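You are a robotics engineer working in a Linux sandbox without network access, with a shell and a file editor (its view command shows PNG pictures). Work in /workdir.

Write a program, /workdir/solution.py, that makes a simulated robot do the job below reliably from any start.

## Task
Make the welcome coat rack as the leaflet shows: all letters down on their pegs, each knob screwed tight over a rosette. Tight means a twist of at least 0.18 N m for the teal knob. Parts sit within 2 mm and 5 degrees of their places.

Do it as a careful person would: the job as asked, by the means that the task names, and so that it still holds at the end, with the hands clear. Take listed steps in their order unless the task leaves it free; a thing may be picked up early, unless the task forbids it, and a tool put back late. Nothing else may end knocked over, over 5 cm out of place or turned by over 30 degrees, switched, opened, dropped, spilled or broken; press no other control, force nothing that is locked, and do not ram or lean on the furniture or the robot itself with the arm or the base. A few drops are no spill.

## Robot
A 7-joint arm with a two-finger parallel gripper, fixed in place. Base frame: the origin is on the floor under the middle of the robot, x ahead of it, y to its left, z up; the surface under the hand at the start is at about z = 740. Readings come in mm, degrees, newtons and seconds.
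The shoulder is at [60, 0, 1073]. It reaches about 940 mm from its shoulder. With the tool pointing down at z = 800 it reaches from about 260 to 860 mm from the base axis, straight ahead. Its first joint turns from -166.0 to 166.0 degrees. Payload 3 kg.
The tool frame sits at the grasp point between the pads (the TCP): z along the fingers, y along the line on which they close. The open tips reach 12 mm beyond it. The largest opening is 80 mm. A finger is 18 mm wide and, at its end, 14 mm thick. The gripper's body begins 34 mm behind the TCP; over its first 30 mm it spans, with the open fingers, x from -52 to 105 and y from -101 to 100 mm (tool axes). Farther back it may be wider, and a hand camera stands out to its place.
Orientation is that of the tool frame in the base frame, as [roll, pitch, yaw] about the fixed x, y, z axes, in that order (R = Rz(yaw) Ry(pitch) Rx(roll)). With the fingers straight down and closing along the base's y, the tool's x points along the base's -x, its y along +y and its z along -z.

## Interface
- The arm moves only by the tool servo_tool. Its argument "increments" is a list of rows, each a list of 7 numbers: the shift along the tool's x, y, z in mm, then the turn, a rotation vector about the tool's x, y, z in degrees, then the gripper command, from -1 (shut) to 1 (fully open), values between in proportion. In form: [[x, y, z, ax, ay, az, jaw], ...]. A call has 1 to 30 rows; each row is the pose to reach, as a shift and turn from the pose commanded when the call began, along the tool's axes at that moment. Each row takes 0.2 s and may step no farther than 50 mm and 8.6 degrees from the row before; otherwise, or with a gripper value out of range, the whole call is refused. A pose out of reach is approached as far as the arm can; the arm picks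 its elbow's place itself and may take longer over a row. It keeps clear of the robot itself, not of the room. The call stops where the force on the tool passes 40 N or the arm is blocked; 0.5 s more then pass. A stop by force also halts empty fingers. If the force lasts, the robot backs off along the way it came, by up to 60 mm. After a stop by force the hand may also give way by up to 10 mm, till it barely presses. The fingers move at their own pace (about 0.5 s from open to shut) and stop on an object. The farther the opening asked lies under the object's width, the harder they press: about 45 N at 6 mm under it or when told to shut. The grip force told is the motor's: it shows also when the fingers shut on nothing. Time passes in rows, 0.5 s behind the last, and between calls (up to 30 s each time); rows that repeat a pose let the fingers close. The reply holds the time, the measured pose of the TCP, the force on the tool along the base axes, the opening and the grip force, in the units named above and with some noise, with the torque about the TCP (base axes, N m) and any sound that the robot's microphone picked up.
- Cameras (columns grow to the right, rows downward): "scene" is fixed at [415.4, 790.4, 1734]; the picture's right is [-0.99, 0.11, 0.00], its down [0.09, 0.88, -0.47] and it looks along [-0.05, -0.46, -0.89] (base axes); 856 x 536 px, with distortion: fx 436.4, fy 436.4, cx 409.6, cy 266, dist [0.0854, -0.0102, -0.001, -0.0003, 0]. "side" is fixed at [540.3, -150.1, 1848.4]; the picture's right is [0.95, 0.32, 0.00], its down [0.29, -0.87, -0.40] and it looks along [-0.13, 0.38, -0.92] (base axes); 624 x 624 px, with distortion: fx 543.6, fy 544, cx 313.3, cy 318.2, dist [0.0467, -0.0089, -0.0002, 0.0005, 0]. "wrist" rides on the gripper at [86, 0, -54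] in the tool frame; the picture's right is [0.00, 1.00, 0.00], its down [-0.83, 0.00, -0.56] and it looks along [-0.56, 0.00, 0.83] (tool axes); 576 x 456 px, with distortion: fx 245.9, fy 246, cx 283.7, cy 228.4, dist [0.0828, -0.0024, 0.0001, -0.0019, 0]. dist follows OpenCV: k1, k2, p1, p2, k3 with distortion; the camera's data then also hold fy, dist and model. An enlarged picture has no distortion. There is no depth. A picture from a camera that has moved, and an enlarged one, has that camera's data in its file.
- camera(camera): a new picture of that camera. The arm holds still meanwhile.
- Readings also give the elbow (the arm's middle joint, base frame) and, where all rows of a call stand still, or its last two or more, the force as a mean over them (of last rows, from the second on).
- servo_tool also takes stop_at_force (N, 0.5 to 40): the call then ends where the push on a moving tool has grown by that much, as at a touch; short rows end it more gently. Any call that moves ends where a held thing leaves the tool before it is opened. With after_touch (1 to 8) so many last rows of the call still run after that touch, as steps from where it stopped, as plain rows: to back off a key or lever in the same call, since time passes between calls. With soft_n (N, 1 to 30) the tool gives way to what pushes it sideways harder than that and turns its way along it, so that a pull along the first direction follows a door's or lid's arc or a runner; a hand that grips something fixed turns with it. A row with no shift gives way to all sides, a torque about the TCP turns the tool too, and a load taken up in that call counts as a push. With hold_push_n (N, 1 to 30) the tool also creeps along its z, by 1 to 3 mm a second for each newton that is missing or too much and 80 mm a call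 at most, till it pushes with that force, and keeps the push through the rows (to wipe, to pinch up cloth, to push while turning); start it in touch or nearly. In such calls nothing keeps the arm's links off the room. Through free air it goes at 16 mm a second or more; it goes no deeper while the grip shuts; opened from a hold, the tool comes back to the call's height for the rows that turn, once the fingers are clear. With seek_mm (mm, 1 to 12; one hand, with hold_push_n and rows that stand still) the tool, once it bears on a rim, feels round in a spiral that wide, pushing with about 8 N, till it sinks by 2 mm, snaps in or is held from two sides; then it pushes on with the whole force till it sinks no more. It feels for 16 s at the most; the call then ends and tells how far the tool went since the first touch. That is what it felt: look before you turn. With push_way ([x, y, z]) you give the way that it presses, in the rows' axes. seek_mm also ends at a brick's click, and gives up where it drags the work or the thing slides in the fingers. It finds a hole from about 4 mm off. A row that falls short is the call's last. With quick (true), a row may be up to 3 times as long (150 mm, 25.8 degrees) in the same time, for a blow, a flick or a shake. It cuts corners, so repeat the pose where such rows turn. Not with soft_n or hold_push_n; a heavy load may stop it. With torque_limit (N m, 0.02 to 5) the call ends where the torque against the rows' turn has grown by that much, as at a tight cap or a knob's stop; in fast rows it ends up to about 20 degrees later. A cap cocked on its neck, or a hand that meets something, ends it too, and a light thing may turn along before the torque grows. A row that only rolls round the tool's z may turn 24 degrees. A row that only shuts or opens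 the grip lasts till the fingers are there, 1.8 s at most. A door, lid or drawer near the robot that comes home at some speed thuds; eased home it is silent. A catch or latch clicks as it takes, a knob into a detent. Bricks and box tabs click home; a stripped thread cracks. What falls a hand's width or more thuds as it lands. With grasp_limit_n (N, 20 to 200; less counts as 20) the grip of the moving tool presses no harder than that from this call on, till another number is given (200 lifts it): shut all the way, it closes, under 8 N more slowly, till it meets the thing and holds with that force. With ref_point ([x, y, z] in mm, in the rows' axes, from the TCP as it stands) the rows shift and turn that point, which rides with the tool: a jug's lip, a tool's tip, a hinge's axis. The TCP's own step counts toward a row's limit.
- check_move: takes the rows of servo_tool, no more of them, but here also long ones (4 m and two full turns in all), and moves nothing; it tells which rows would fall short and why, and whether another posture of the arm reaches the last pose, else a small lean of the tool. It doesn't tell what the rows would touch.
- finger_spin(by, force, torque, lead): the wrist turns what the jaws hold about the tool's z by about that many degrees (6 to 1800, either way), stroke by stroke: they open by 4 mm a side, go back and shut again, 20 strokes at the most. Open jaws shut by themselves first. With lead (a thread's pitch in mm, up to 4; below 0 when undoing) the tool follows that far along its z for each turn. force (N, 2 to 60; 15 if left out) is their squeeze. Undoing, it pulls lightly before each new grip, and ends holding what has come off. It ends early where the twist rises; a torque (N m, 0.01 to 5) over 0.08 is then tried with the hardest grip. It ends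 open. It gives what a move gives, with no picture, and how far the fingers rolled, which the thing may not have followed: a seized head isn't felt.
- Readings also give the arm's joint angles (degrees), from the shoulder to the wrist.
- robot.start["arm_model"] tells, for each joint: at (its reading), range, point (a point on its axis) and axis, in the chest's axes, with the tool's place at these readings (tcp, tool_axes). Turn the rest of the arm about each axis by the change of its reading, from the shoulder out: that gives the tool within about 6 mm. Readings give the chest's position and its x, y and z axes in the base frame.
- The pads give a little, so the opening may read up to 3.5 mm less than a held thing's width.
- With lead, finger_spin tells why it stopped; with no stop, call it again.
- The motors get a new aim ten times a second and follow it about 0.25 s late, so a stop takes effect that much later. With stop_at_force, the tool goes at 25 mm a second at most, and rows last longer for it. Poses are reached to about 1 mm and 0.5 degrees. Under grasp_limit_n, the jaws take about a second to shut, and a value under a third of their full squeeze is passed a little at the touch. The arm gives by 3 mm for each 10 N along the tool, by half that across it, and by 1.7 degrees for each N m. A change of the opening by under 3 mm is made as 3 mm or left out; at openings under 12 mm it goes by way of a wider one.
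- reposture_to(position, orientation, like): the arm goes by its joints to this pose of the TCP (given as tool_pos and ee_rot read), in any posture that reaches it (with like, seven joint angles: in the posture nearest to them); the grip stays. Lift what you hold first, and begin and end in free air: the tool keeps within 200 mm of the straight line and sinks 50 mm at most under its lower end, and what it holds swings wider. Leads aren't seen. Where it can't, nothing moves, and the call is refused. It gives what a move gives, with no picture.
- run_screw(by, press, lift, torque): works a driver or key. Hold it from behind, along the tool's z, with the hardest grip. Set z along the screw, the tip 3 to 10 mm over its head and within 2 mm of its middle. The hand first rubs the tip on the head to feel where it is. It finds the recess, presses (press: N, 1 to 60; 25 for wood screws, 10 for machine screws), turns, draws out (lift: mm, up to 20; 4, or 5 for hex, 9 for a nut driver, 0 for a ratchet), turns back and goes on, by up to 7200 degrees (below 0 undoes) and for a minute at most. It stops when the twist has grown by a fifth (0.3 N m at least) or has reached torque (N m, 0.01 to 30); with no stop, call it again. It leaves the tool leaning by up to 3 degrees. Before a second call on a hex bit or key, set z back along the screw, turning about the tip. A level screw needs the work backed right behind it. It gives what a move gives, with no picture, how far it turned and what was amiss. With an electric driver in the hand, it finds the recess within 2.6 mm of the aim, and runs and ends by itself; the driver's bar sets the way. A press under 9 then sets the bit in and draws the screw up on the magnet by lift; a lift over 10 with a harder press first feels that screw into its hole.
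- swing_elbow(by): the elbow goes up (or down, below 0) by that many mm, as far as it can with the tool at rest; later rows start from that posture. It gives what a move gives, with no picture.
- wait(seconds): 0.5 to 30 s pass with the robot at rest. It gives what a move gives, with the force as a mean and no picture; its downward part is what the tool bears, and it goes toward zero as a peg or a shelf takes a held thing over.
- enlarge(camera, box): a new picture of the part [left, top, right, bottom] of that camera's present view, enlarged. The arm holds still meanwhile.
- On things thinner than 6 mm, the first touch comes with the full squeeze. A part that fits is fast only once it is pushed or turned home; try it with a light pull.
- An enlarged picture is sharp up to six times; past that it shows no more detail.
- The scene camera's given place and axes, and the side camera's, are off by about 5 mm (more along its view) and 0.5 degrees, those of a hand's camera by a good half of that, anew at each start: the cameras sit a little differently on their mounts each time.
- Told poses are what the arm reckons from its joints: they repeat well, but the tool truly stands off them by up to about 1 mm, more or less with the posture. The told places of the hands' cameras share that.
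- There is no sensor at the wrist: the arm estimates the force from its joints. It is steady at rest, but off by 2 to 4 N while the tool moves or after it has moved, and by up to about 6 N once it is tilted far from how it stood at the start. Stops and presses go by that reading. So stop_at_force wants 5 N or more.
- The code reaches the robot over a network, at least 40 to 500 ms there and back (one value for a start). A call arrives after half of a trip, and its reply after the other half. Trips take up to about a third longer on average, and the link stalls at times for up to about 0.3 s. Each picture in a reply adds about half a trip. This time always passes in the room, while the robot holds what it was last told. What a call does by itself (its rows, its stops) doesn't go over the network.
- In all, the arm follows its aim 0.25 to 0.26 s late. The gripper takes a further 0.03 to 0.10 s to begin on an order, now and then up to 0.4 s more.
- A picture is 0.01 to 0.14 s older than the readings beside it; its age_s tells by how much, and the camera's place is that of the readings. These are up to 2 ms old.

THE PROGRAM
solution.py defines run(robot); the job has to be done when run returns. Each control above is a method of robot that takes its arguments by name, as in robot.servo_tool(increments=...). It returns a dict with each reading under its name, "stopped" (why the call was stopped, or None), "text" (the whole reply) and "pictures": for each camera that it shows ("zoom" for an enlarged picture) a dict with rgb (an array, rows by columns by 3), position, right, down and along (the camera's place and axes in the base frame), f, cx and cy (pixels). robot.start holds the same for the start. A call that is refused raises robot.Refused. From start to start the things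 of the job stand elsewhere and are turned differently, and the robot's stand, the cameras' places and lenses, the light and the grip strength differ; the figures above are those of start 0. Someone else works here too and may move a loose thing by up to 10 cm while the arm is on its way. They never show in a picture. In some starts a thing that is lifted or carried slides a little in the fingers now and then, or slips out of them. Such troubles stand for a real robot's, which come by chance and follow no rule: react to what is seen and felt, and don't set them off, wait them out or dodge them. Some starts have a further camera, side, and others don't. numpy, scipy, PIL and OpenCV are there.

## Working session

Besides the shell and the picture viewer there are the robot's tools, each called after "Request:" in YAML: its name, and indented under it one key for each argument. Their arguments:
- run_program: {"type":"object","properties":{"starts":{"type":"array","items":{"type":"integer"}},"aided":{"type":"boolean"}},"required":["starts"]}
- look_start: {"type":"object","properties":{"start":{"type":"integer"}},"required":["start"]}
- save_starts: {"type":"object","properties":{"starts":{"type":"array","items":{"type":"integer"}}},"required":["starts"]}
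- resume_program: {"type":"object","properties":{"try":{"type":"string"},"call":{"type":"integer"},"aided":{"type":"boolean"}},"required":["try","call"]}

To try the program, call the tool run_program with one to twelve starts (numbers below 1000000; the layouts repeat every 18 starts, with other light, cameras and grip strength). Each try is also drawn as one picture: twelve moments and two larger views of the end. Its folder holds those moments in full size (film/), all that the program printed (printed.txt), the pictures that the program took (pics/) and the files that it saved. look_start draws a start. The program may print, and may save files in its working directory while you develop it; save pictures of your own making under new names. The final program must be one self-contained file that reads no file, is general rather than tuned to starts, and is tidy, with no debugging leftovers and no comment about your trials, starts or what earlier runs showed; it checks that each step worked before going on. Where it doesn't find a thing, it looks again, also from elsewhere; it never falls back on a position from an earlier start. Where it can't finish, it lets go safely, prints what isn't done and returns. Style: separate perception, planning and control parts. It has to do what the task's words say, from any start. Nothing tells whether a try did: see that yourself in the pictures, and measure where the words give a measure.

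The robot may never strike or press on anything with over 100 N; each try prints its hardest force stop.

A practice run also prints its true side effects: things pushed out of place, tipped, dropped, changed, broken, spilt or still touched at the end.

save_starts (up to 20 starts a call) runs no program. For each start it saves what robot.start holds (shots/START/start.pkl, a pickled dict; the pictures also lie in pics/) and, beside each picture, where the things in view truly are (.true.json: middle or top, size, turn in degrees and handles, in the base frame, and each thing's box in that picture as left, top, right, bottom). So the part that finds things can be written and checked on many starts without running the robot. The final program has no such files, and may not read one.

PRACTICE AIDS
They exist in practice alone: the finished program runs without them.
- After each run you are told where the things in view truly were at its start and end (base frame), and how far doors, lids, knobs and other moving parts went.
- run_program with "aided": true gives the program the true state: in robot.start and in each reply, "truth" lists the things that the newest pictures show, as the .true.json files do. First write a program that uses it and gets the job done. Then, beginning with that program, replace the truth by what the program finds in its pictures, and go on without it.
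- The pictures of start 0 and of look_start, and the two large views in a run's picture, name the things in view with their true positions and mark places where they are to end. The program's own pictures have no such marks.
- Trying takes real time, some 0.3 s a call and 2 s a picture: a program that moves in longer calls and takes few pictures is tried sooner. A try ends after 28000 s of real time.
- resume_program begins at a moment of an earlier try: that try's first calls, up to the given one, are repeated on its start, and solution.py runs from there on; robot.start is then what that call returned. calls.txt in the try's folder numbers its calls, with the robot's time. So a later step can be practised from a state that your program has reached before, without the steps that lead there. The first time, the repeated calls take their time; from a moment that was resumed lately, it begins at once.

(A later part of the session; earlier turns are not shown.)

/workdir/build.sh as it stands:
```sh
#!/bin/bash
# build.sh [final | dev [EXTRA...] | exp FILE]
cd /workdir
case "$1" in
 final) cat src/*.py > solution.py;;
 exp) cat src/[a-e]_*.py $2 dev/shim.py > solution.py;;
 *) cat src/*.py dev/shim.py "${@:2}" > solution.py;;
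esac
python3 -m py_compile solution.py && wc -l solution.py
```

```bash
cd /workdir && cat src/d_planning.py
```

```text
# ======================================================================================
# Planning: which part, which grip, which way
# ======================================================================================

# ---- the arm's reach
#
# A stance is a pose of the hand as [x, y, z, roll, tilt x, tilt y]. Roll is the heading of the tool's x
# against the direction from the shoulder, so that a line between stances never winds up the wrist.

SHOULDER = np.array([60.0, 0.0, 1073.0])
FINGERS_DOWN = turn([180, 0, 0])
MIDDLE_ROLL = 225.0
ROLL_RANGE = 165.0
FOREARM = turn([0, 33, 0])[:, 0]
UPPER_ARM_LENGTH, FOREARM_LENGTH = 326.6, 392.8
WRIST_REACH = 715.0
NEAREST_REACH = 250.0


def hand_pose(position, yaw, pitch=0.0):
    return make_pose(position, turn([0, 0, yaw]) @ FINGERS_DOWN @ turn([0, pitch, 0]))


def to_stance(pose, near_roll=MIDDLE_ROLL):
    level = pose[:3, :3] @ FINGERS_DOWN.T
    yaw = yaw_of(level)
    roll = (yaw - heading(pose[:3, 3] - SHOULDER) - near_roll + 180) % 360 - 180 + near_roll
    return np.r_[pose[:3, 3], roll, turn_vector(turn([0, 0, -yaw]) @ level)[:2]]


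def to_pose(stance):
    yaw = heading(stance[:3] - SHOULDER) + stance[3]
    return make_pose(stance[:3], turn([0, 0, yaw]) @ turn([*stance[4:], 0]) @ FINGERS_DOWN)


def stance_from(start, pose):
    """The stance of a pose; close to the start's roll it keeps to the start's winding."""
    stance = to_stance(pose, start[3])
    return stance if abs(stance[3] - start[3]) < 25 else to_stance(pose)


def row_count(start, end, pace):
    """How many rows a line between stances takes, at pace mm a row and a matching rate of turn."""
    change = end - start
    swing = heading(end[:3] - SHOULDER) - heading(start[:3] - SHOULDER)
    turning = math.hypot(abs(change[3]) + abs((swing + 180) % 360 - 180), *change[4:])
    return max(math.ceil(np.linalg.norm(change[:3]) / pace), math.ceil(turning / 7.0), 1)


def glide(start, end, pace):
    return [to_pose(stance) for stance in np.linspace(start, end, row_count(start, end, pace) + 1)[1:]]


def wrist_frame(pose):
    """The tool frame turned about its z, so that its x points the way the forearm does."""
    down = pose[:3, 2]
    forearm = turn([0, 0, heading(pose[:3, 3] - 207 * down - SHOULDER)]) @ FOREARM
    out = unit(forearm - (forearm @ down) * down)
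    return make_pose(pose[:3, 3], np.column_stack([out, np.cross(down, out), down]))


def spare_reach(pose):
    """By how many mm the pose lies inside the arm's reach. Close by, the wrist's bend limits the tilt."""
    wrist = apply(wrist_frame(pose), [-88, 0, -207]) - SHOULDER
    stretch = np.linalg.norm(wrist)
    kink = (FOREARM_LENGTH ** 2 + stretch ** 2 - UPPER_ARM_LENGTH ** 2) / (2 * FOREARM_LENGTH * stretch)
    forearm_dip = angle_between(wrist, UP) - 78 + math.degrees(math.acos(min(kink, 1.0)))
    tool_dip = math.degrees(math.atan2(-pose[2, 2], pose[:2, 2] @ unit(wrist[:2])))
    return min(WRIST_REACH - stretch, np.linalg.norm(pose[:2, 3] - SHOULDER[:2]) - NEAREST_REACH,
               4 * (tool_dip - forearm_dip + 25))


def spare_roll(pose):
    """By how many degrees the last joint stays inside its range."""
    roll, twist = to_stance(pose)[3], -heading(pose[:3, 0] @ wrist_frame(pose)[:3, :3])
    return ROLL_RANGE - abs(roll + (twist - roll + 180) % 360 - 180 - MIDDLE_ROLL)


# ---- grips

LOOK_HEIGHT = 42.0

# Where on a part the pads close (x, y), along which heading, and on what width; the best first.
PINCHES = {
    "W": [(-21.75, 0, 90, 56), (21.75, 0, 90, 56), (0, 22, 0, 71.6)],
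    "E": [(-4, 0, 90, 56), (-11, 0, 90, 56), (9, 0, 90, 56), (-3.5, 0, 0, 34.2),
          (-0.55, -20, 0, 40.1), (-0.55, 20, 0, 40.1)],
    "L": [(-11, 0, 90, 56), (-0.3, -21, 0, 37), (-12.2, 14, 0, 13.2)],
    "C": [(0, 0, across, 55.5) for across in (90, 80, 100, 70, 110, 60, 120, 50, 130)],
    "O": [(0, 0, across, 55.2) for across in sorted(range(0, 180, 10), key=lambda a: abs(a - 90))],
    "M": [(-22, 0, 90, 56), (22, 0, 90, 56), (0, 0, 0, 60.1), (0, -18, 0, 60.1), (0, 18, 0, 60.1)],
    "rosette": [(0, 0, across, 47.1) for across in range(15, 180, 30)],
    "knob": [(0, 0, across, 36.1) for across in range(0, 180, 10)],
}
PITCHES = (0, 12, -12, 22, -22, 30, 36, 42, 47)
STEEP_PITCHES = (-30, -36, 51)
SIDE_PITCHES = (90, -90, -128, -130)
UNDERSIDE_PITCHES = (180, 160, -160)


@dataclass(eq=False)
class Grip:
    """The tool's pose in a part's frame, the width between the pads there, and how wide they open.
    resting is how the part lies on the table when it is put down with this grip."""
    pose: np.ndarray
    width: float
    opening: float
    cost: float
    resting: np.ndarray = field(default_factory=lambda: np.eye(4))
    hooks: bool = False

    def fits(self, gap):
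        """Whether shut fingers that read this gap hold the part as meant."""
        return -4.5 < gap - self.width < 2.5


def make_grips(kind, pitches, tight=False):
    """The grips at these pitches. Those for tight places are shallower and open less; those from the
    side or from below put the part down on its side or upside down."""
    shape, grips = SHAPES[kind], []
    for (rank, (x, y, across, width)), side, pitch in itertools.product(
            enumerate(PINCHES[kind]), (-90, 90), pitches):
        lean = math.radians(abs(pitch))
        height = 2.3 + 0.28 * shape.height * tight + (FINGERTIP - 5) * abs(math.cos(lean)) + 9 * math.sin(lean)
        height = 22.5 + 3 * tight if kind == "knob" else height if abs(pitch) < 90 else shape.height - height
        grip = Grip(hand_pose([x, y, height], across + side, pitch) @ make_pose([0, 0, -5]), width,
                    min(width + (7 if tight else 12), 80.0),
                    abs(pitch) / 8 + 3 * tight + (0 if kind in ROUND_KINDS else 0.4 * rank))
        if abs(pitch) >= 90:
            grip.resting[:3, :3] = turn(-90 * round(pitch / 90) * grip.pose[:3, 1])
            grip.resting[2, 3] = -apply(grip.resting, shape.corners)[:, 2].min()
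            grip.cost += apply(grip.resting, shape.bulk)[:, 2].mean() / 4
        grips.append(grip)
    return grips


def catching_spots(kind, pull):
    """Where a fingertip's corner can drag a flat part along pull: in a hole or behind an inner wall,
    with so much of the part ahead of it that it does not tip."""
    slab, solid = SHAPES[kind].pieces[0], SHAPES[kind].solid
    beside = (slab.points + 4.5 * slab.out)[::3]
    inner = beside[(solid.distance(at_height(beside, 1)) < 0) & ~slab.covers(beside)]
    spots = np.vstack([LETTER_HOLES.get(kind, (0, 0)), inner])
    return spots[slab.covers(spots + 6.5 * pull) & (solid.distance(at_height(spots + 14 * pull, 1)) < 0)]


def make_hooks(kind, pull):
    """The grips that set the lowest corner of one open fingertip in a catching spot."""
    top, grips = SHAPES[kind].height, []
    for yaw, pitch, lean in itertools.product((-20, -10, 0, 10, 20), (27, 35, 43), (-15, -8, 8, 15)):
        pose = nudged(hand_pose([0, 0, top - 1], heading(-pull) + yaw, pitch), [0, 0, 0, lean, 0, 0])
        pose = pose @ make_pose([9, -math.copysign(54, lean), -FINGERTIP])
        for x, y in catching_spots(kind, pull):
            off_centre = abs(x * pull[1] - y * pull[0])
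            cost = 12 + pitch / 16 + abs(yaw) / 20 + off_centre / 10
            grips.append(Grip(shifted(pose, [x, y, 0]), 80.0, 80.0, cost, hooks=True))
    return grips


UPRIGHT_GRIPS = {kind: make_grips(kind, (0,)) for kind in PINCHES}
PITCHED_GRIPS = {kind: make_grips(kind, PITCHES) for kind in PINCHES}
RIGHTING_GRIPS = {kind: [grip for tight in (False, True) for grip in make_grips(kind, PITCHES + STEEP_PITCHES, tight)]
                  for kind in PINCHES}
SIDE_GRIPS = {kind: make_grips(kind, SIDE_PITCHES) for kind in PINCHES}
UNDERSIDE_GRIPS = {kind: make_grips(kind, UNDERSIDE_PITCHES) for kind in PINCHES}


@functools.lru_cache(maxsize=None)
def hand_cluster(opening):
    return Cluster(hand_solids(opening) + HAND_FITTINGS)


def clearance(obstacles, hand, pose):
    return min(obstacles.clearance(hand, pose), obstacles.clearance(WRIST, wrist_frame(pose)))


def backed_off(pose, distance):
    """The tool pose raised in such a way that the pads stay in their planes."""
    closing = pose[:3, 1]
    return shifted(pose, distance * unit(UP - closing[2] * closing))


def awkwardness(obstacles, pose, opening, spare=0.0):
    """The cost of taking hold or letting go at a tool pose: infinite if the hand can't, with spare
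    mm of room left over."""
    hand, reach = hand_cluster(opening), spare_reach(pose) - 4 * spare
    if reach < 0 or (roll := spare_roll(pose) - 2 * spare) < 0:
        return math.inf
    if apply(pose, hand.corners)[:, 2].min() < TABLE_HEIGHT + min(spare, 0):
        return math.inf
    room = min(clearance(obstacles, hand, backed_off(pose, rise)) for rise in (0, LOOK_HEIGHT)) - spare
    if room < 0:
        return math.inf
    return max(0, 8 - room) / 3 + max(0, 20 - reach) / 6 + max(0, 40 - roll) / 20


# ---- the work place

@dataclass
class Bench:
    """All that is known of the work place."""
    plank: np.ndarray = None
    steps: list = field(default_factory=leaflet_steps)
    table: Table = None
    leaflet: np.ndarray = None
    loose: list = field(default_factory=list)

    @property
    def seats(self):
        return [seat for step in self.steps for seat in step]

    @property
    def hub(self):
        """A point before the plank, where the hand has room to turn."""
        return apply(self.plank, [0, -80, 0])

    def seat_pose(self, seat):
        return self.plank @ make_pose(seat.place)

    def seated_solids(self, beside=None):
        """The parts on the plank; given a seat, only those on other pins."""
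        return [SHAPES[seat.kind].solid.at(self.seat_pose(seat)) for seat in self.seats
                if seat.filled and not (beside and seat.place[:2] == beside.place[:2])]

    def loose_solids(self, but=None):
        return [part.solid for part in self.loose if part is not but]

    def fixtures(self):
        """All but the loose parts that can block a view."""
        return [LEAFLET.at(self.leaflet).grown(8), PLANK.solid.at(self.plank), *self.seated_solids()]

    def strays(self):
        """The loose parts that do not stand level on the table."""
        return [part for part in self.loose if part.tilt > 5 or part.pose[2, 3] > TABLE_HEIGHT + 5]

    def crowded_parts(self):
        """The loose parts that lie so close to something that they may be leaning on it."""
        return [part for part in self.loose
                if self.obstacles(but=part).clearance(Cluster([part.solid]), np.eye(4)) < 8]

    def obstacles(self, but=None):
        """What the hand has to keep off, with the walls at the table's right and far edges."""
        right, far = self.table.half
        walls = [box_corners((right + 14, right + 400), (-far - 100, far), (0, 1000)),
                 box_corners((-right, right), (far + 5, far + 400), (0, 1000))]
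        pins = [pin.at(self.plank) for pin in PIN_SOLIDS]
        return Cluster([PLANK.solid.at(self.plank).grown(1), LEAFLET.at(self.leaflet).grown(4), *pins,
                        *self.seated_solids(), *(solid.grown(1.5) for solid in self.loose_solids(but)),
                        *(Solid.around(wall).at(self.table.frame) for wall in walls)])


# ---- choosing a transfer

@dataclass
class Transfer:
    """A part is taken with a grip and brought to a goal: its seat, or a better spot on the table."""
    part: Part
    grip: Grip
    goal: np.ndarray
    cost: float
    seat: Seat = None

    @property
    def pick_pose(self):
        return self.part.pose @ self.grip.pose


def cheapest(transfers):
    return min((transfer for transfer in transfers if transfer and transfer.cost < math.inf),
               key=lambda transfer: transfer.cost, default=None)


class Planner:
    """Chooses the transfers that lead to filling one seat."""

    def __init__(self, bench, seat):
        self.bench, self.seat = bench, seat
        self.endings = {}
        self.tried_poses = []

    def plan(self, roll):
        """The next transfer for a hand at this roll: a stray to the seat or the table, else a part to
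        the seat, else to a better spot, else a neighbour out of its way. None if there is none."""
        self.endings = self.find_endings()
        parts, strays = [part for part in self.bench.loose if part.kind == self.seat.kind], self.bench.strays()
        return (cheapest(self.direct(part, part.pose, roll) for part in strays if part in parts)
                or cheapest(self.rescue(part) for part in strays)
                or cheapest(self.direct(part, part.pose, roll) for part in parts)
                or cheapest(option for part in parts for option in (self.regrip(part), self.drag(part)))
                or cheapest(self.clearing(part, other) for part in parts for other in self.bench.loose
                            if 0 < level_distance(part.pose, other.pose) < 160))

    def find_endings(self):
        """For each upright grip, the (cost, goal, roll) of the ways in which it can seat the part."""
        kind, obstacles = self.seat.kind, self.bench.obstacles()
        endings = collections.defaultdict(list)
        for grip, yaw in itertools.product(UPRIGHT_GRIPS[kind], TWIN_YAWS.get(kind, (0,))):
            goal = self.bench.seat_pose(self.seat) @ level_pose(0, 0, 0, yaw)
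            cost = awkwardness(obstacles, shifted(goal @ grip.pose, UP), grip.opening)
            roll = to_stance(goal @ grip.pose)[3]
            if cost < math.inf:
                endings[grip].append((cost + (abs(roll - 180) / 60 if kind in ROUND_KINDS else 0), goal, roll))
        return endings

    def grip_cost(self, obstacles, pose, grip, spare=0.0):
        """The cost of using a grip at a tool pose; it rises with each earlier try close to that pose."""
        cost = awkwardness(obstacles, pose, grip.opening, spare) + grip.cost
        if cost < math.inf:
            changes = [np.abs(step_between(pose, tried)) for tried in self.tried_poses]
            cost += 2 * sum(change[:3].max() < 15 and change[3:].max() < 12 for change in changes)
        return cost

    def direct(self, part, pose, roll=MIDDLE_ROLL, spare=0.0):
        """The cheapest transfer straight to the seat, if the part lies at this pose."""
        obstacles, options = self.bench.obstacles(but=part), []
        for grip, ways in self.endings.items():
            pick_roll = to_stance(pose @ grip.pose)[3]
            cost = self.grip_cost(obstacles, pose @ grip.pose, grip, spare) + abs(pick_roll - roll) / 120
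            options += [Transfer(part, grip, goal, cost + more + abs(end_roll - pick_roll) / 200, self.seat)
                        for more, goal, end_roll in ways]
        return cheapest(options)

    def regrip(self, part):
        return self.relocation(part, PITCHED_GRIPS, lambda goal: self.direct(part, goal, spare=5))

    def clearing(self, part, other):
        return self.relocation(other, PITCHED_GRIPS, lambda goal: level_distance(goal, part.pose) > 170)

    def rescue(self, part):
        """The transfer that stands a stray upright on the table, else one that brings it a step nearer
        to that: onto its side, or out into the open."""
        def open_to(grips):
            return lambda goal: len(self.holds(part, goal, grips)) > 2

        return (self.relocation(part, RIGHTING_GRIPS)
                or self.relocation(part, SIDE_GRIPS, open_to(RIGHTING_GRIPS))
                or self.relocation(part, UNDERSIDE_GRIPS, open_to(SIDE_GRIPS)))

    def holds(self, part, pose, grips):
        """The (cost, grip) of the grips that can take the part if it lies at this pose, cheapest first."""
        obstacles = self.bench.obstacles(but=part)
        holds = [(self.grip_cost(obstacles, pose @ grip.pose, grip), grip) for grip in grips[part.kind]]
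        return sorted((hold for hold in holds if hold[0] < math.inf), key=lambda hold: hold[0])

    def relocation(self, part, grips, suits=None):
        holds = self.holds(part, part.pose, grips)
        return self.put_down(part, holds[:8], suits) if holds else None

    def put_down(self, part, holds, suits=None):
        """The cheapest transfer, with one of the holds, to a free spot on the table that suits."""
        obstacles, best = self.bench.obstacles(but=part), None
        for effort, spot in self.free_spots(part, obstacles):
            if best and effort + holds[0][0] > best.cost:
                break
            option = cheapest([best] + [
                Transfer(part, grip, spot @ grip.resting,
                         effort + cost + awkwardness(obstacles, spot @ grip.resting @ grip.pose, grip.opening, 2))
                for cost, grip in holds])
            if option is not best and (suits is None or suits(option.goal)):
                best = option
        return best

    def free_spots(self, part, obstacles):
        """The (effort, pose) of clear places on the table for the part, the easiest first."""
        body = Cluster([SHAPES[part.kind].solid])
        toward = unit((self.bench.hub - part.pose[:3, 3]) * [1, 1, 0])
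        turns = (0, 30, -30, 60, -60, 90, -90, 135, -135, 180)
        bearings = (0, 25, -25, 50, -50, 85, -85, 125, -125, 180)
        ways = itertools.product((0, 35, 60, 90, 125, 170, 220, 280, 350), bearings, turns)
        for effort, distance, bearing, yaw in sorted(
                (d / 50 + abs(b) / 100 + abs(y) / 45, d, b, y) for d, b, y in ways if d or not b):
            place = part.pose[:3, 3] + distance * turn([0, 0, bearing]) @ toward
            goal = level_pose(*place[:2], self.bench.table.frame[2, 3], yaw_of(part.pose) + yaw)
            if self.bench.table.margin(goal[:3, 3]) > 55 and obstacles.clearance(body, goal) > 15:
                yield effort, goal

    def drag(self, part):
        """The cheapest way to draw a flat part nearer with a fingertip."""
        if part.kind == "knob" or part.tilt > 5:
            return None
        obstacles, body = self.bench.obstacles(but=part), Cluster([SHAPES[part.kind].solid])
        outward, options = heading(part.pose[:3, 3] - SHOULDER), []
        for bearing in range(-45, 46, 15):
            pull = -turn([0, 0, outward + bearing])[:, 0]
            stroke = 0
            while stroke < 60 and obstacles.clearance(body, shifted(part.pose, (stroke + 10) * pull)) > 0:
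                stroke += 10
            goal = shifted(part.pose, stroke * pull)
            if stroke < 20 or self.bench.table.margin(goal[:3, 3]) < 45:
                continue
            for grip in make_hooks(part.kind, pull @ part.pose[:3, :2]):
                cost = self.grip_cost(obstacles, part.pose @ grip.pose, grip) + abs(bearing) / 25 - stroke / 15
                if cost < math.inf:
                    options.append(Transfer(part, grip, goal, cost + awkwardness(obstacles, goal @ grip.pose, 80.0)))
        return cheapest(options)


# ---- choosing viewpoints and routes

def viewpoints(bench, point, roll):
    """Up to three poses from which the hand camera sees a point from sides that lie far apart,
    in the order that suits a hand at this roll."""
    obstacles, outward, options = bench.obstacles(), heading(point - SHOULDER), []
    for angle in range(90, 361, 15):
        poses = (hand_pose([*point[:2], TABLE_HEIGHT + 125], outward + angle, pitch) @ make_pose([back, 0, 0])
                 for pitch in (0, 15) for back in (0, 30, 60, 90))
        options += itertools.islice((pose for pose in poses if awkwardness(obstacles, pose, 80.0, 6) < math.inf), 1)

    def baseline(poses):
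        eyes = [apply(pose, CAMERA_PLACE) for pose in poses]
        return min((np.linalg.norm(a - b) for a, b in itertools.combinations(eyes, 2)), default=0)

    chosen = max(itertools.combinations(options, min(3, len(options))), key=baseline)
    return chosen if roll < MIDDLE_ROLL else chosen[::-1]


def retreats(bench, place):
    """The place itself, and those to which the hand might draw in from it to turn or to cross over."""
    ways = [unit(bench.hub[:2] - place), -bench.leaflet[:2, 1], unit(SHOULDER[:2] - place)]
    return [place] + [place + length * way for way in ways for length in (50, 130, 250)]


def plan_route(bench, start, goal, opening, load=None):
    """The stances by which the hand gets to a pose: up, across at the lowest clear height, and down.
    Near the leaflet or a wall it draws in to turn. A load, in the tool frame, stays over the table."""
    end = stance_from(start, goal)
    hand = Cluster(hand_solids(opening) + HAND_FITTINGS + ([load.solid] if load else []))
    obstacles = bench.obstacles()

    @functools.lru_cache(maxsize=None)
    def risk(a, b):
        total = 0.0
        for pose in glide(np.array(a), np.array(b), 15) if a != b else []:
            room = clearance(obstacles, hand, pose)
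            total += max(0, 10 - room) / 2 + 50 * max(0, -room, -spare_reach(pose))
            if load:
                total += max(0, 70 - bench.table.margin(pose[:3, 3])) / 8
            if total > 500:
                break
        return total

    options = []
    for rise, leave, arrive in itertools.product(
            (0, 15, 35, 60, 110), retreats(bench, start[:2]), retreats(bench, end[:2])):
        height = max(start[2], end[2]) + rise
        stops = [start, np.r_[start[:2], height, start[3:]], np.r_[leave, height, start[3:]],
                 np.r_[arrive, height, end[3:]], np.r_[end[:2], height, end[3:]], end]
        options.append((sum(row_count(a, b, 40) for a, b in zip(stops, stops[1:])) + rise / 4, stops))
    best_cost, best = math.inf, None
    for cost, stops in sorted(options, key=lambda option: option[0]):
        for leg in (0, 4, 1, 3, 2):
            if cost < best_cost:
                cost += risk(tuple(stops[leg]), tuple(stops[leg + 1]))
        if cost < best_cost:
            best_cost, best = cost, stops
    return [b for a, b in zip(best, best[1:]) if np.abs(b - a).max() > 0.01]
```

```bash
cd /workdir && cat src/e_control.py src/f_job.py
```

```text
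# ======================================================================================
# Control: the arm, the fingers and the hand camera
# ======================================================================================

class Setback(Exception):
    """A step did not work."""


class Arm:
    """The robot, moved by poses in the base frame. load is the part it holds, in the tool frame."""

    def __init__(self, robot):
        self.robot = robot
        self.opening = 80.0
        self.load = None
        self.note(robot.start)
        self.mount = invert(self.pose) @ told_pose(robot.start["pictures"]["wrist"])

    def note(self, reply):
        """Keeps a reply's readings and returns why its call stopped, if it did."""
        self.pose = make_pose(reply["tool_pos"], Rotation.from_euler("xyz", reply["ee_rot"], True).as_matrix())
        joints = reply["joint angles"]
        self.stance = to_stance(self.pose, 180 - joints[6] - joints[4] * math.cos(math.radians(joints[5])))
        self.wound_up = abs(joints[2]) > 45 or abs(joints[4]) > 90
        self.gap = reply["finger_gap"]
        return reply["stopped"]

    def order(self, control, **arguments):
        try:
            return self.note(control(**arguments))
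        except self.robot.Refused as refusal:
            raise Setback(f"the robot refused a move: {refusal}") from refusal

    def follow(self, poses, **options):
        for first in range(0, len(poses), 30):
            rows = [[*step_between(self.pose, pose).tolist(), self.opening / 40 - 1]
                    for pose in poses[first:first + 30]]
            stopped = self.order(self.robot.servo_tool, increments=rows, **options)
            if stopped:
                return stopped
        return None

    def move_through(self, stances, pace=40.0):
        """Goes through free air from stance to stance, coming to rest at each."""
        for stance in stances:
            goal = to_pose(stance)
            for _ in range(2):
                if stopped := self.follow(glide(self.stance, stance, pace) + [goal]):
                    raise Setback(stopped)
                if self.is_at(goal):
                    break
            else:
                raise Setback("the arm fell short of a pose")

    def move(self, pose, pace=40.0):
        self.move_through([stance_from(self.stance, pose)], pace)

    def swing_to(self, pose):
        """Goes through wide free air by the joints, to the posture that has the elbow straight up."""
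        like = [heading(pose[:3, 3] - SHOULDER), 0, 0, 130, 0, 50, 180 - to_stance(pose)[3]]
        angles = Rotation.from_matrix(pose[:3, :3]).as_euler("xyz", True)
        with contextlib.suppress(self.robot.Refused):
            self.note(self.robot.reposture_to(position=pose[:3, 3].tolist(), orientation=angles.tolist(), like=like))
        if not self.is_at(pose):
            self.move(pose)

    def rise(self, height):
        self.move(backed_off(self.pose, height), 12.0)

    def settle(self, pose):
        """Reaches a pose closely; a small step away and back overcomes the joints' friction."""
        self.move(pose, 8.0)
        for _ in range(3):
            if level_distance(self.pose, pose) < 0.3:
                break
            self.follow([shifted(pose, 2 * UP), pose, pose])

    def feel_toward(self, pose, pace, force):
        """Goes toward a pose till it gets there or feels that force."""
        self.follow(glide(self.stance, stance_from(self.stance, pose), pace) + [pose], stop_at_force=force)

    def seek_hole(self):
        """Feels round for the way in, from where the load bears on its pins, and pushes it home."""
        self.follow([self.pose] * 5, hold_push_n=15, seek_mm=4)

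    def is_at(self, pose):
        return np.abs(step_between(self.pose, pose)).max() < 3

    def height_over(self, pose):
        return self.pose[2, 3] - pose[2, 3]

    def set_opening(self, opening):
        self.opening = opening
        self.follow([self.pose] * 3)

    def spin(self, angle, twist):
        """Turns a knob clockwise, stroke by stroke; tells whether it resisted with that twist."""
        self.load = None
        stopped = self.order(self.robot.finger_spin, by=angle, lead=THREAD_PITCH, torque=twist)
        self.opening = self.gap
        if stopped and "twist" not in stopped:
            raise Setback(stopped)
        return bool(stopped)

    def look(self, camera="wrist"):
        picture = self.robot.camera(camera=camera)["pictures"][camera]
        screens = [solid.grown(1.5).at(self.pose) for solid in hand_solids(self.gap + 4.5)]
        return View(picture, self.pose @ self.mount if camera == "wrist" else None, screens)


# ======================================================================================
# The job
# ======================================================================================

SURVEY_HEIGHT = 1045.0
PARK_HEIGHT = 900.0
LEAST_SUPPORT = 0.55
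SURE_SUPPORT = 0.62

# Places in the plank's frame from which the hand camera looks at the table: a round, and a second one.
TABLE_VIEWPOINTS = [[(-300, -120), (-300, 70), (-20, 50), (240, 50), (240, -120)],
                    [(300, -40), (120, -150), (-160, -150), (-380, -30), (-200, 150)]]
# The same for the plank, as x, y, z, yaw and pitch of the hand.
PLANK_VIEWPOINTS = [(0, -20, 178, -90, 10), (0, -45, 88, -90, 28), (-110, -20, 98, 0, 0), (110, -20, 98, 180, 0)]


class Pilot:
    """Takes the hand about the bench, clear of all that is known to stand there."""

    def __init__(self, arm, bench):
        self.arm, self.bench = arm, bench

    def travel(self, pose):
        if self.arm.wound_up or self.arm.pose[2, 3] > SURVEY_HEIGHT - 20:
            self.park(to_stance(pose)[3])
        self.follow_route(pose)

    def park(self, roll):
        """Brings the hand over the hub at that roll, with the elbow straight up."""
        def over_hub(angle):
            return to_pose(np.r_[self.bench.hub[:2], PARK_HEIGHT, np.clip(angle, 75, 375), 0, 0])

        if self.arm.pose[2, 3] < SURVEY_HEIGHT - 20:
            self.follow_route(over_hub(self.arm.stance[3]))
        self.arm.swing_to(over_hub(roll))

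    def follow_route(self, pose):
        arm = self.arm
        opening, pace = (arm.gap + 2, 22.0) if arm.load else (arm.opening, 40.0)
        arm.move_through(plan_route(self.bench, arm.stance, pose, opening, arm.load), pace)


class Scout:
    """Looks at the work place and keeps the bench up to date."""

    def __init__(self, pilot):
        self.pilot, self.arm, self.bench = pilot, pilot.arm, pilot.bench

    def look_down(self, point):
        """A view from high over a point, or from as near to it as the arm gets."""
        outward = heading(point - SHOULDER)
        pose = hand_pose([*point[:2], SURVEY_HEIGHT], outward + 180)
        while spare_reach(pose) < 25:
            far = level_distance(pose, make_pose(SHOULDER)) > 2 * NEAREST_REACH
            pose = shifted(pose, turn([0, 0, outward]) @ [-10 if far else 10, 0, 0])
        self.arm.swing_to(pose)
        view = self.arm.look()
        if self.arm.load:
            view.screens.append(self.arm.load.solid.at(self.arm.pose).grown(3))
        return view

    def locate_plank(self):
        """Finds the plank, and returns the view that shows it."""
        start = self.arm.pose[:3, 3]
        for bearing in (0, 30, -30):
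            if bearing or self.bench.plank is None:
                aside = SHOULDER + 380 * turn([0, 0, heading(start - SHOULDER) + bearing])[:, 0]
                rough = find_plank([self.look_down(aside), self.arm.look("scene")], start, 1700, SHOULDER)
            else:
                rough = self.bench.plank
            if rough is None:
                continue
            view = self.look_down(apply(rough, [-20, -130, 0]))
            rough = find_plank([view], rough[:3, 3], 900, SHOULDER)
            if rough is not None and self.refit_plank(view, rough, 5.0):
                return view
        raise Setback("the plank can't be found")

    def refit_plank(self, view, guess, doubt, screens=()):
        """Fits the plank about doubt mm from the guess; tells whether it is there."""
        spread = np.array([doubt, doubt, 1.5, 0.2, 0.2, doubt / 5])
        rack = Rack([seat for seat in self.bench.seats if seat.filled])
        fit = fit_shape([view], rack, guess, spread, screens=screens)
        if fit.support > LEAST_SUPPORT:
            self.bench.plank = fit.pose
        return fit.support > LEAST_SUPPORT

    def plank_views(self):
        for x, y, z, yaw, pitch in PLANK_VIEWPOINTS:
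            self.arm.move(self.bench.plank @ hand_pose([x, y, z], yaw, pitch))
            yield self.arm.look()

    def calibrate(self):
        """Finds how the camera sits on the hand, from how the plank looks from several sides."""
        self.locate_plank()
        views = list(self.plank_views())
        fits = [fit_shape([view], PLANK, self.bench.plank, np.array([3, 3, 2, 0.3, 0.3, 0.6])) for view in views]
        if min(fit.support for fit in fits) < LEAST_SUPPORT:
            raise Setback("the plank is not where it was")
        correction, self.bench.plank = mount_correction(views, fits)
        self.arm.mount = nudged(self.arm.mount, correction)

    def survey(self, lead=None):
        """Finds the plank, the table, the leaflet and the parts that are still to be fitted. lead is a
        point near which a part may have fallen."""
        bench, views = self.bench, [self.locate_plank()]
        for viewpoints in TABLE_VIEWPOINTS:
            views += [self.look_down(apply(bench.plank, [x, y, 0])) for x, y in viewpoints]
            bench.table = bench.table or find_table(views, bench.plank)
            bench.leaflet = find_leaflet(views, bench.plank)
            if bench.leaflet is None:
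                continue
            bench.loose = []
            bench.loose = find_parts(views, bench.table, bench.fixtures(), self.missing_kinds())
            if not self.arm.load:
                self.find_strays(views, lead)
            if not self.missing_kinds():
                return
        if bench.leaflet is None:
            raise Setback("the leaflet can't be found")

    def missing_kinds(self):
        wanted = collections.Counter(seat.kind for seat in self.bench.seats if not seat.filled)
        known = collections.Counter(part.kind for part in [*self.bench.loose, self.arm.load] if part)
        return list((wanted - known).elements())

    def find_strays(self, views, lead):
        """Looks from close by at the parts that may be leaning, and for those that are missing: where
        the views show their colour, and at the lead."""
        bench = self.bench
        for part in bench.crowded_parts():
            self.examine(part)
        for kind in self.missing_kinds():
            known = [LEAFLET.at(bench.leaflet), *bench.seated_solids(), *bench.loose_solids()]
            places = stray_places(views, bench.table, kind, known)
            for point in places[:1] + ([] if lead is None else [lead]) + places[1:2]:
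                part = Part(kind, make_pose(point))
                if self.examine(part):
                    bench.loose.append(part)
                    break

    def examine(self, part):
        """Finds from several sides how a part truly lies; tells whether it is anywhere near."""
        bench, views = self.bench, []
        self.arm.opening = 80.0
        for pose in viewpoints(bench, part.middle, self.arm.stance[3]):
            self.pilot.travel(pose)
            views.append(self.arm.look())
        fit = fit_stray(views, part.kind, part.middle, bench.fixtures() + bench.loose_solids(but=part))
        if found := fit.support > LEAST_SUPPORT and fit.edge_count > 150:
            part.pose = fit.pose
        return found

    def sight(self, part, doubt=3.0):
        """Finds a loose part exactly, from close by; tells whether it lies as was thought."""
        screens = self.bench.fixtures() + self.bench.loose_solids(but=part)
        fit = fit_lying(self.arm.look(), part.kind, part.pose, doubt, screens)
        if fit.support > SURE_SUPPORT:
            part.pose = nearest_twin(part.kind, fit.pose, part.pose)
        return fit.support > SURE_SUPPORT

    def sight_load(self, view):
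        """Finds how the load sits in the fingers."""
        load, tool = self.arm.load, self.arm.pose
        for slip in (1, 3):
            fit = fit_shape([view], SHAPES[load.kind], tool @ load.pose, slip * np.array([2, 0.5, 2, 0.5, 4, 0.5]), tool)
            if fit.support > LEAST_SUPPORT:
                load.pose = invert(tool) @ fit.pose
                return
        raise Setback(f"the {load.kind} has slipped in the fingers")

    def align(self):
        """Finds both the load and the plank under it in one picture."""
        view = self.arm.look()
        self.sight_load(view)
        if not self.refit_plank(view, self.bench.plank, 2.0, [self.arm.load.solid.at(self.arm.pose).grown(2)]):
            raise Setback("the plank is not where it was")

    def is_seated(self, seat, goal, view):
        """Whether the view shows the seat's part at its goal, a pose in the plank's frame."""
        plank = self.bench.plank
        screens = self.bench.seated_solids(beside=seat)
        fit = fit_shape([view], SHAPES[seat.kind], plank @ goal, np.array([1, 1, 1.5, 0.5, 0.5, 0.5]), screens=screens)
        miss = step_between(plank @ goal, fit.pose)
        return fit.support > LEAST_SUPPORT and np.linalg.norm(miss[:3]) < 2 and np.abs(miss[3:]).max() < 5


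TOUCH = 10.0
TIGHT_TWISTS = (0.26, 0.26, 0.26, 0.26, 0.26, 0.21)


class Job:
    """Fills the seats one after the other."""

    def __init__(self, robot):
        self.arm, self.bench = Arm(robot), Bench()
        self.pilot = Pilot(self.arm, self.bench)
        self.scout = Scout(self.pilot)
        self.grip = None
        self.taken_from = None
        self.trouble_spot = None

    def assemble(self):
        self.prepare()
        for seat in self.bench.seats:
            self.fill(seat)

    def prepare(self):
        for tries_left in (2, 1, 0):
            try:
                self.arm.rise(SURVEY_HEIGHT - self.arm.pose[2, 3])
                self.scout.calibrate()
                self.scout.survey()
                return
            except Setback:
                if not tries_left:
                    raise

    def fill(self, seat):
        planner, setback, idle_rounds = Planner(self.bench, seat), None, 0
        for _ in range(14):
            idle_rounds += 1
            try:
                if setback:
                    self.recover(planner)
                    setback = None
                transfer = self.approach(planner)
                planner.tried_poses.append(transfer.pick_pose)
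                idle_rounds = 0
                self.carry_out(transfer)
            except Setback as trouble:
                setback = trouble
            if seat.filled:
                return
            if idle_rounds == 4:
                break
        raise setback or Setback(f"the {seat.kind} stays out of reach")

    def recover(self, planner):
        """Backs off, lays down what is still in the hand, and looks at everything anew."""
        self.back_off()
        with contextlib.suppress(Setback):
            self.put_back(planner)
        self.back_off()
        self.pilot.park(180)
        self.scout.survey(self.trouble_spot)
        self.put_back(planner)

    def back_off(self):
        """Goes up out of the work; fingers that have no proper hold open first."""
        arm = self.arm
        if arm.load and not self.grip.fits(arm.gap):
            arm.load = None
        if arm.pose[2, 3] < PARK_HEIGHT - 50:
            self.trouble_spot = arm.pose[:3, 3]
        if not arm.load and self.grip and arm.opening < self.grip.opening:
            self.let_go()
        if arm.pose[2, 3] < self.bench.plank[2, 3] + LOOK_HEIGHT:
            arm.rise(LOOK_HEIGHT)

    def put_back(self, planner):
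        if not self.arm.load:
            return
        transfer = planner.put_down(Part(self.arm.load.kind, self.taken_from), [(0.0, self.grip)])
        if transfer is None:
            raise Setback("there is no free spot on the table")
        self.lay_down(transfer)

    def approach(self, planner):
        """Brings the open hand over the next part to move, and returns the transfer for it."""
        bench, examined = self.bench, None
        for _ in range(5):
            transfer = planner.plan(self.arm.stance[3])
            if transfer is None:
                raise Setback(f"no {planner.seat.kind} is within reach")
            part, planned = transfer.part, transfer.pick_pose
            self.arm.opening = transfer.grip.opening
            self.pilot.travel(backed_off(planned, LOOK_HEIGHT))
            if part is examined or self.scout.sight(part):
                cost = awkwardness(bench.obstacles(but=part), transfer.pick_pose, transfer.grip.opening, -0.7)
                if cost < math.inf and np.abs(step_between(planned, transfer.pick_pose)).max() < 10:
                    return transfer
            elif self.scout.examine(part):
                examined = part
            else:
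                raise Setback(f"the {part.kind} is not where it was")
        raise Setback(f"the {planner.seat.kind} can't be made out")

    def carry_out(self, transfer):
        self.grip = transfer.grip
        if transfer.grip.hooks:
            self.draw_nearer(transfer)
            return
        self.reach_down(transfer.pick_pose)
        self.take(transfer.part)
        if transfer.seat:
            self.seat_load(transfer.seat, invert(self.bench.plank) @ transfer.goal)
        else:
            self.lift()
            self.lay_down(transfer)

    def reach_down(self, pose):
        self.arm.move(backed_off(pose, 30), 12.0)
        self.arm.feel_toward(pose, 4.0, TOUCH)
        if self.arm.height_over(pose) > 2:
            raise Setback("the fingers met something on their way down")

    def draw_nearer(self, transfer):
        """Presses a fingertip's corner lightly into a hollow of the part, and drags it along."""
        arm, part, hook = self.arm, transfer.part, transfer.pick_pose
        self.reach_down(shifted(hook, 6 * UP))
        arm.settle(shifted(hook, 6 * UP))
        arm.feel_toward(shifted(hook, -7 * UP), 1.2, 0.6 * TOUCH)
        start, stroke = shifted(arm.pose, -1.5 * UP), transfer.goal[:3, 3] - part.pose[:3, 3]
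        arm.follow([shifted(start, share * stroke) for share in np.linspace(0, 1, 20)], stop_at_force=2 * TOUCH)
        part.pose = shifted(part.pose, (arm.pose - start)[:3, 3] * [1, 1, 0])
        arm.rise(LOOK_HEIGHT)
        self.scout.sight(part, 6.0)

    def take(self, part):
        arm = self.arm
        arm.set_opening(0)
        self.check_grip(part.kind)
        self.bench.loose.remove(part)
        self.taken_from = part.pose
        arm.load = Part(part.kind, invert(arm.pose) @ part.pose)

    def lift(self):
        self.arm.rise(LOOK_HEIGHT)
        self.check_grip(self.arm.load.kind)

    def check_grip(self, kind):
        if not self.grip.fits(self.arm.gap):
            raise Setback(f"the fingers have no proper hold of the {kind}")

    def let_go(self):
        self.arm.set_opening(self.grip.opening)
        self.arm.load = None

    def lay_down(self, transfer):
        arm, kind = self.arm, self.arm.load.kind
        self.pilot.travel(shifted(transfer.goal @ self.grip.pose, LOOK_HEIGHT * UP))
        self.check_grip(kind)
        with contextlib.suppress(Setback):
            self.scout.sight_load(arm.look())
        target = transfer.goal @ invert(arm.load.pose)
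        arm.move(shifted(target, LOOK_HEIGHT * UP), 12.0)
        arm.feel_toward(shifted(target, 4 * UP), 4.0, TOUCH)
        if arm.height_over(target) < 6:
            arm.feel_toward(shifted(target, -2 * UP), 1.2, TOUCH)
        if arm.height_over(target) > 12:
            raise Setback(f"the {kind} met something on its way down")
        self.bench.loose.append(Part(kind, transfer.goal))
        self.let_go()
        arm.rise(LOOK_HEIGHT)

    def seat_load(self, seat, goal):
        """Puts the load on its pins; goal is its pose there, in the plank's frame."""
        arm = self.arm
        on_thread = seat.kind == "knob" and level_distance(self.taken_from, self.bench.seat_pose(seat)) < 2.5
        if not on_thread:
            self.lift()
            self.thread_on(seat, goal)
        if seat.kind == "knob":
            self.screw_tight(seat)
        self.let_go()
        arm.rise(LOOK_HEIGHT)
        view = arm.look()
        self.scout.refit_plank(view, self.bench.plank, 2.0, [SHAPES[seat.kind].solid.at(self.bench.plank @ goal)])
        seat.filled = self.scout.is_seated(seat, goal, view)
        if not seat.filled:
            raise Setback(f"the {seat.kind} is not down in its place")

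    def thread_on(self, seat, goal):
        """Lowers the load over its pins as far as it goes without turning."""
        arm, bench = self.arm, self.bench
        tips = (STUD if seat.kind in ROUND_KINDS else PEG)[-1][1] - seat.place[2]
        rest = THREAD_LENGTH if seat.kind == "knob" else 0.0
        hover = tips + (20 if seat.kind in ROUND_KINDS else 8)
        for _ in range(3):
            self.pilot.travel(shifted(bench.plank @ goal @ invert(arm.load.pose), hover * UP))
            self.check_grip(seat.kind)
            self.scout.align()
            target = bench.plank @ goal @ invert(arm.load.pose)
            if awkwardness(bench.obstacles(), shifted(target, (rest + 1) * UP), self.grip.opening, -2) == math.inf:
                raise Setback(f"the {seat.kind} has slipped in the fingers")
            arm.settle(shifted(target, (tips + 2.5) * UP))
            arm.feel_toward(shifted(target, (rest - 6) * UP), 1.2, TOUCH)
            if rest + 1.2 < arm.height_over(target) < tips + 1.5:
                arm.seek_hole()
            self.check_grip(seat.kind)
            if -3 < arm.height_over(target) - rest < 1.5:
                return
            arm.rise(hover - arm.height_over(target))
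        raise Setback(f"the {seat.kind} does not go on")

    def screw_tight(self, seat):
        arm = self.arm
        for twist in TIGHT_TWISTS:
            if arm.spin(720, twist) and arm.spin(90, twist):
                return
            centre = (self.bench.seat_pose(seat) @ self.grip.pose)[:3, 3]
            arm.settle(hand_pose(centre + THREAD_LENGTH / 3 * UP, heading(arm.pose[:3, 0])))
        raise Setback("the knob does not get tight")

    def withdraw(self):
        """Lets go of what the hand still holds, at a safe place, and takes the hand clear."""
        arm = self.arm
        if self.bench.leaflet is None:
            return
        with contextlib.suppress(Setback):
            self.back_off()
            self.put_back(Planner(self.bench, None))
        with contextlib.suppress(Setback):
            if arm.load:
                arm.feel_toward(shifted(arm.pose, (TABLE_HEIGHT - arm.pose[2, 3]) * UP), 4.0, TOUCH)
                self.let_go()
                arm.rise(LOOK_HEIGHT)
            self.pilot.park(180)


def run(robot):
    job = Job(robot)
    try:
        job.assemble()
    except Setback as setback:
        print(f"Stopped: {setback}.")
    job.withdraw()
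    missing = [seat.kind for seat in job.bench.seats if not seat.filled]
    print("Not fitted: " + ", ".join(missing) if missing else "The coat rack is finished.")
```

```bash
cd /workdir && ./build.sh dev dev/exp/slips.py && df -h . | tail -1 && du -sh runs
```

```text
1992 solution.py
/dev/vda        252G  4.9G   77G   6% /
3.4G	runs
```

Request:
run_program:
  starts: [4,6]
  aided: true

```text
start 4: the program ran to its end; ended at 1974 s after 768 calls; force stops 0; side effects: none; picture: runs/021_start4/film.png
truly, at the start (base frame, mm): blue plank middle [459.0, 389.0, 761.0], turned -45.0 degrees; wooden w letter middle [212.0, 437.0, 748.0], turned -30.0 degrees; wooden e letter middle [124.0, 646.0, 748.0], turned 159.0 degrees; wooden l letter middle [169.0, 518.0, 748.0], turned -153.0 degrees; wooden c letter middle [200.0, 608.0, 748.0], turned 162.0 degrees; wooden o letter middle [271.0, 781.0, 748.0], turned -49.0 degrees; wooden m letter middle [452.0, 576.0, 748.0], turned -137.0 degrees; wooden e letter middle [349.0, 670.0, 748.0], turned -35.0 degrees; gilt rosette middle [727.0, 63.0, 745.0], turned -119.0 degrees; gilt rosette middle [832.0, 216.0, 745.0], turned -33.0 degrees; gilt rosette middle [487.0, 161.0, 745.0], turned 168.0 degrees; teal knob middle [811.0, 295.0, 758.0], turned -12.0 degrees; teal knob middle [663.0, 100.0, 758.0], turned -105.0 degrees; teal knob middle [628.0, 419.0, 758.0], turned 104.0 degrees
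truly, at the end (base frame, mm): blue plank middle [459.0, 387.0, 761.0], turned -45.0 degrees; wooden w letter middle [366.0, 532.0, 770.0], turned -45.0 degrees; wooden e letter middle [614.0, 283.0, 770.0], turned -45.0 degrees; wooden l letter middle [446.0, 451.0, 770.0], turned -46.0 degrees; wooden c letter middle [483.0, 414.0, 770.0], turned -45.0 degrees; wooden o letter middle [525.0, 372.0, 770.0], turned -45.0 degrees; wooden m letter middle [572.0, 325.0, 770.0], turned -45.0 degrees; wooden e letter middle [412.0, 485.0, 770.0], turned -45.0 degrees; gilt rosette middle [431.0, 358.0, 767.0], turned -75.0 degrees; gilt rosette middle [534.0, 256.0, 767.0], turned -18.0 degrees; gilt rosette middle [328.0, 460.0, 767.0], turned 45.0 degrees; teal knob middle [533.0, 256.0, 790.0], turned 155.0 degrees; teal knob middle [431.0, 358.0, 790.0], turned -172.0 degrees; teal knob middle [328.0, 461.0, 790.0], turned -67.0 degrees; coat rack leaflet middle [631.0, 631.0, 873.0], turned -47.0 degrees
#63 dropped W [(0, 770)] 
#168 dropped L [(27, 782)] 
#252 dropped C [(20, 779)] 
#373 dropped E [(0, 786)] 
#426 dropped rosette [(1, 768)] 
#476 dropped rosette [(63, 763)] 
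#576 dropped knob [(0, 791)] 
#638 dropped knob [(72, 778)] 
#737 dropped knob [(0, 791)] 
The coat rack is finished.

start 6: the program ran to its end; ended at 1914 s after 711 calls; force stops 1, the hardest at 40 N; side effects: none; picture: runs/021_start6/film.png
truly, at the start (base frame, mm): blue plank middle [420.0, 480.0, 761.0], turned -52.0 degrees; wooden w letter middle [310.0, 338.0, 748.0], turned 32.0 degrees; wooden e letter middle [27.0, 673.0, 748.0], turned -107.0 degrees; wooden l letter middle [138.0, 544.0, 748.0], turned -134.0 degrees; wooden c letter middle [253.0, 797.0, 748.0], turned 51.0 degrees; wooden o letter middle [177.0, 846.0, 748.0], turned -74.0 degrees; wooden m letter middle [175.0, 685.0, 748.0], turned 31.0 degrees; wooden e letter middle [117.0, 752.0, 748.0], turned -77.0 degrees; gilt rosette middle [635.0, 250.0, 745.0], turned 109.0 degrees; gilt rosette middle [561.0, 173.0, 745.0], turned 88.0 degrees; gilt rosette middle [693.0, 306.0, 745.0], turned -165.0 degrees; teal knob middle [599.0, 106.0, 758.0], turned 158.0 degrees; teal knob middle [795.0, 279.0, 758.0], turned 139.0 degrees; teal knob middle [717.0, 398.0, 758.0], turned -178.0 degrees
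truly, at the end (base frame, mm): blue plank middle [420.0, 478.0, 761.0], turned -52.0 degrees; wooden w letter middle [346.0, 634.0, 770.0], turned -53.0 degrees; wooden e letter middle [561.0, 355.0, 770.0], turned -52.0 degrees; wooden l letter middle [415.0, 544.0, 770.0], turned -53.0 degrees; wooden c letter middle [448.0, 502.0, 770.0], turned -52.0 degrees; wooden o letter middle [484.0, 456.0, 770.0], turned -52.0 degrees; wooden m letter middle [525.0, 403.0, 770.0], turned -53.0 degrees; wooden e letter middle [386.0, 582.0, 770.0], turned -52.0 degrees; gilt rosette middle [389.0, 454.0, 767.0], turned 8.0 degrees; gilt rosette middle [478.0, 339.0, 767.0], turned 122.0 degrees; gilt rosette middle [300.0, 569.0, 767.0], turned 68.0 degrees; teal knob middle [300.0, 569.0, 790.0], turned 170.0 degrees; teal knob middle [477.0, 339.0, 790.0], turned 159.0 degrees; teal knob middle [389.0, 454.0, 790.0], turned 15.0 degrees; coat rack leaflet middle [601.0, 662.0, 873.0], turned -47.0 degrees
#63 dropped W [(29, 760)] 
#128 lay_down: the C met something on its way down
#246 dropped O [(22, 758)] 
#349 dropped rosette [(0, 783)] 
#399 dropped rosette [(0, 767)] 
#465 dropped knob [(0, 781)] 
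#535 dropped knob [(0, 797)] 
#586 dropped knob [] 
#670 screw_tight: the force on the tool passed its limit at 40 N (the readings are from 
The coat rack is finished.
```

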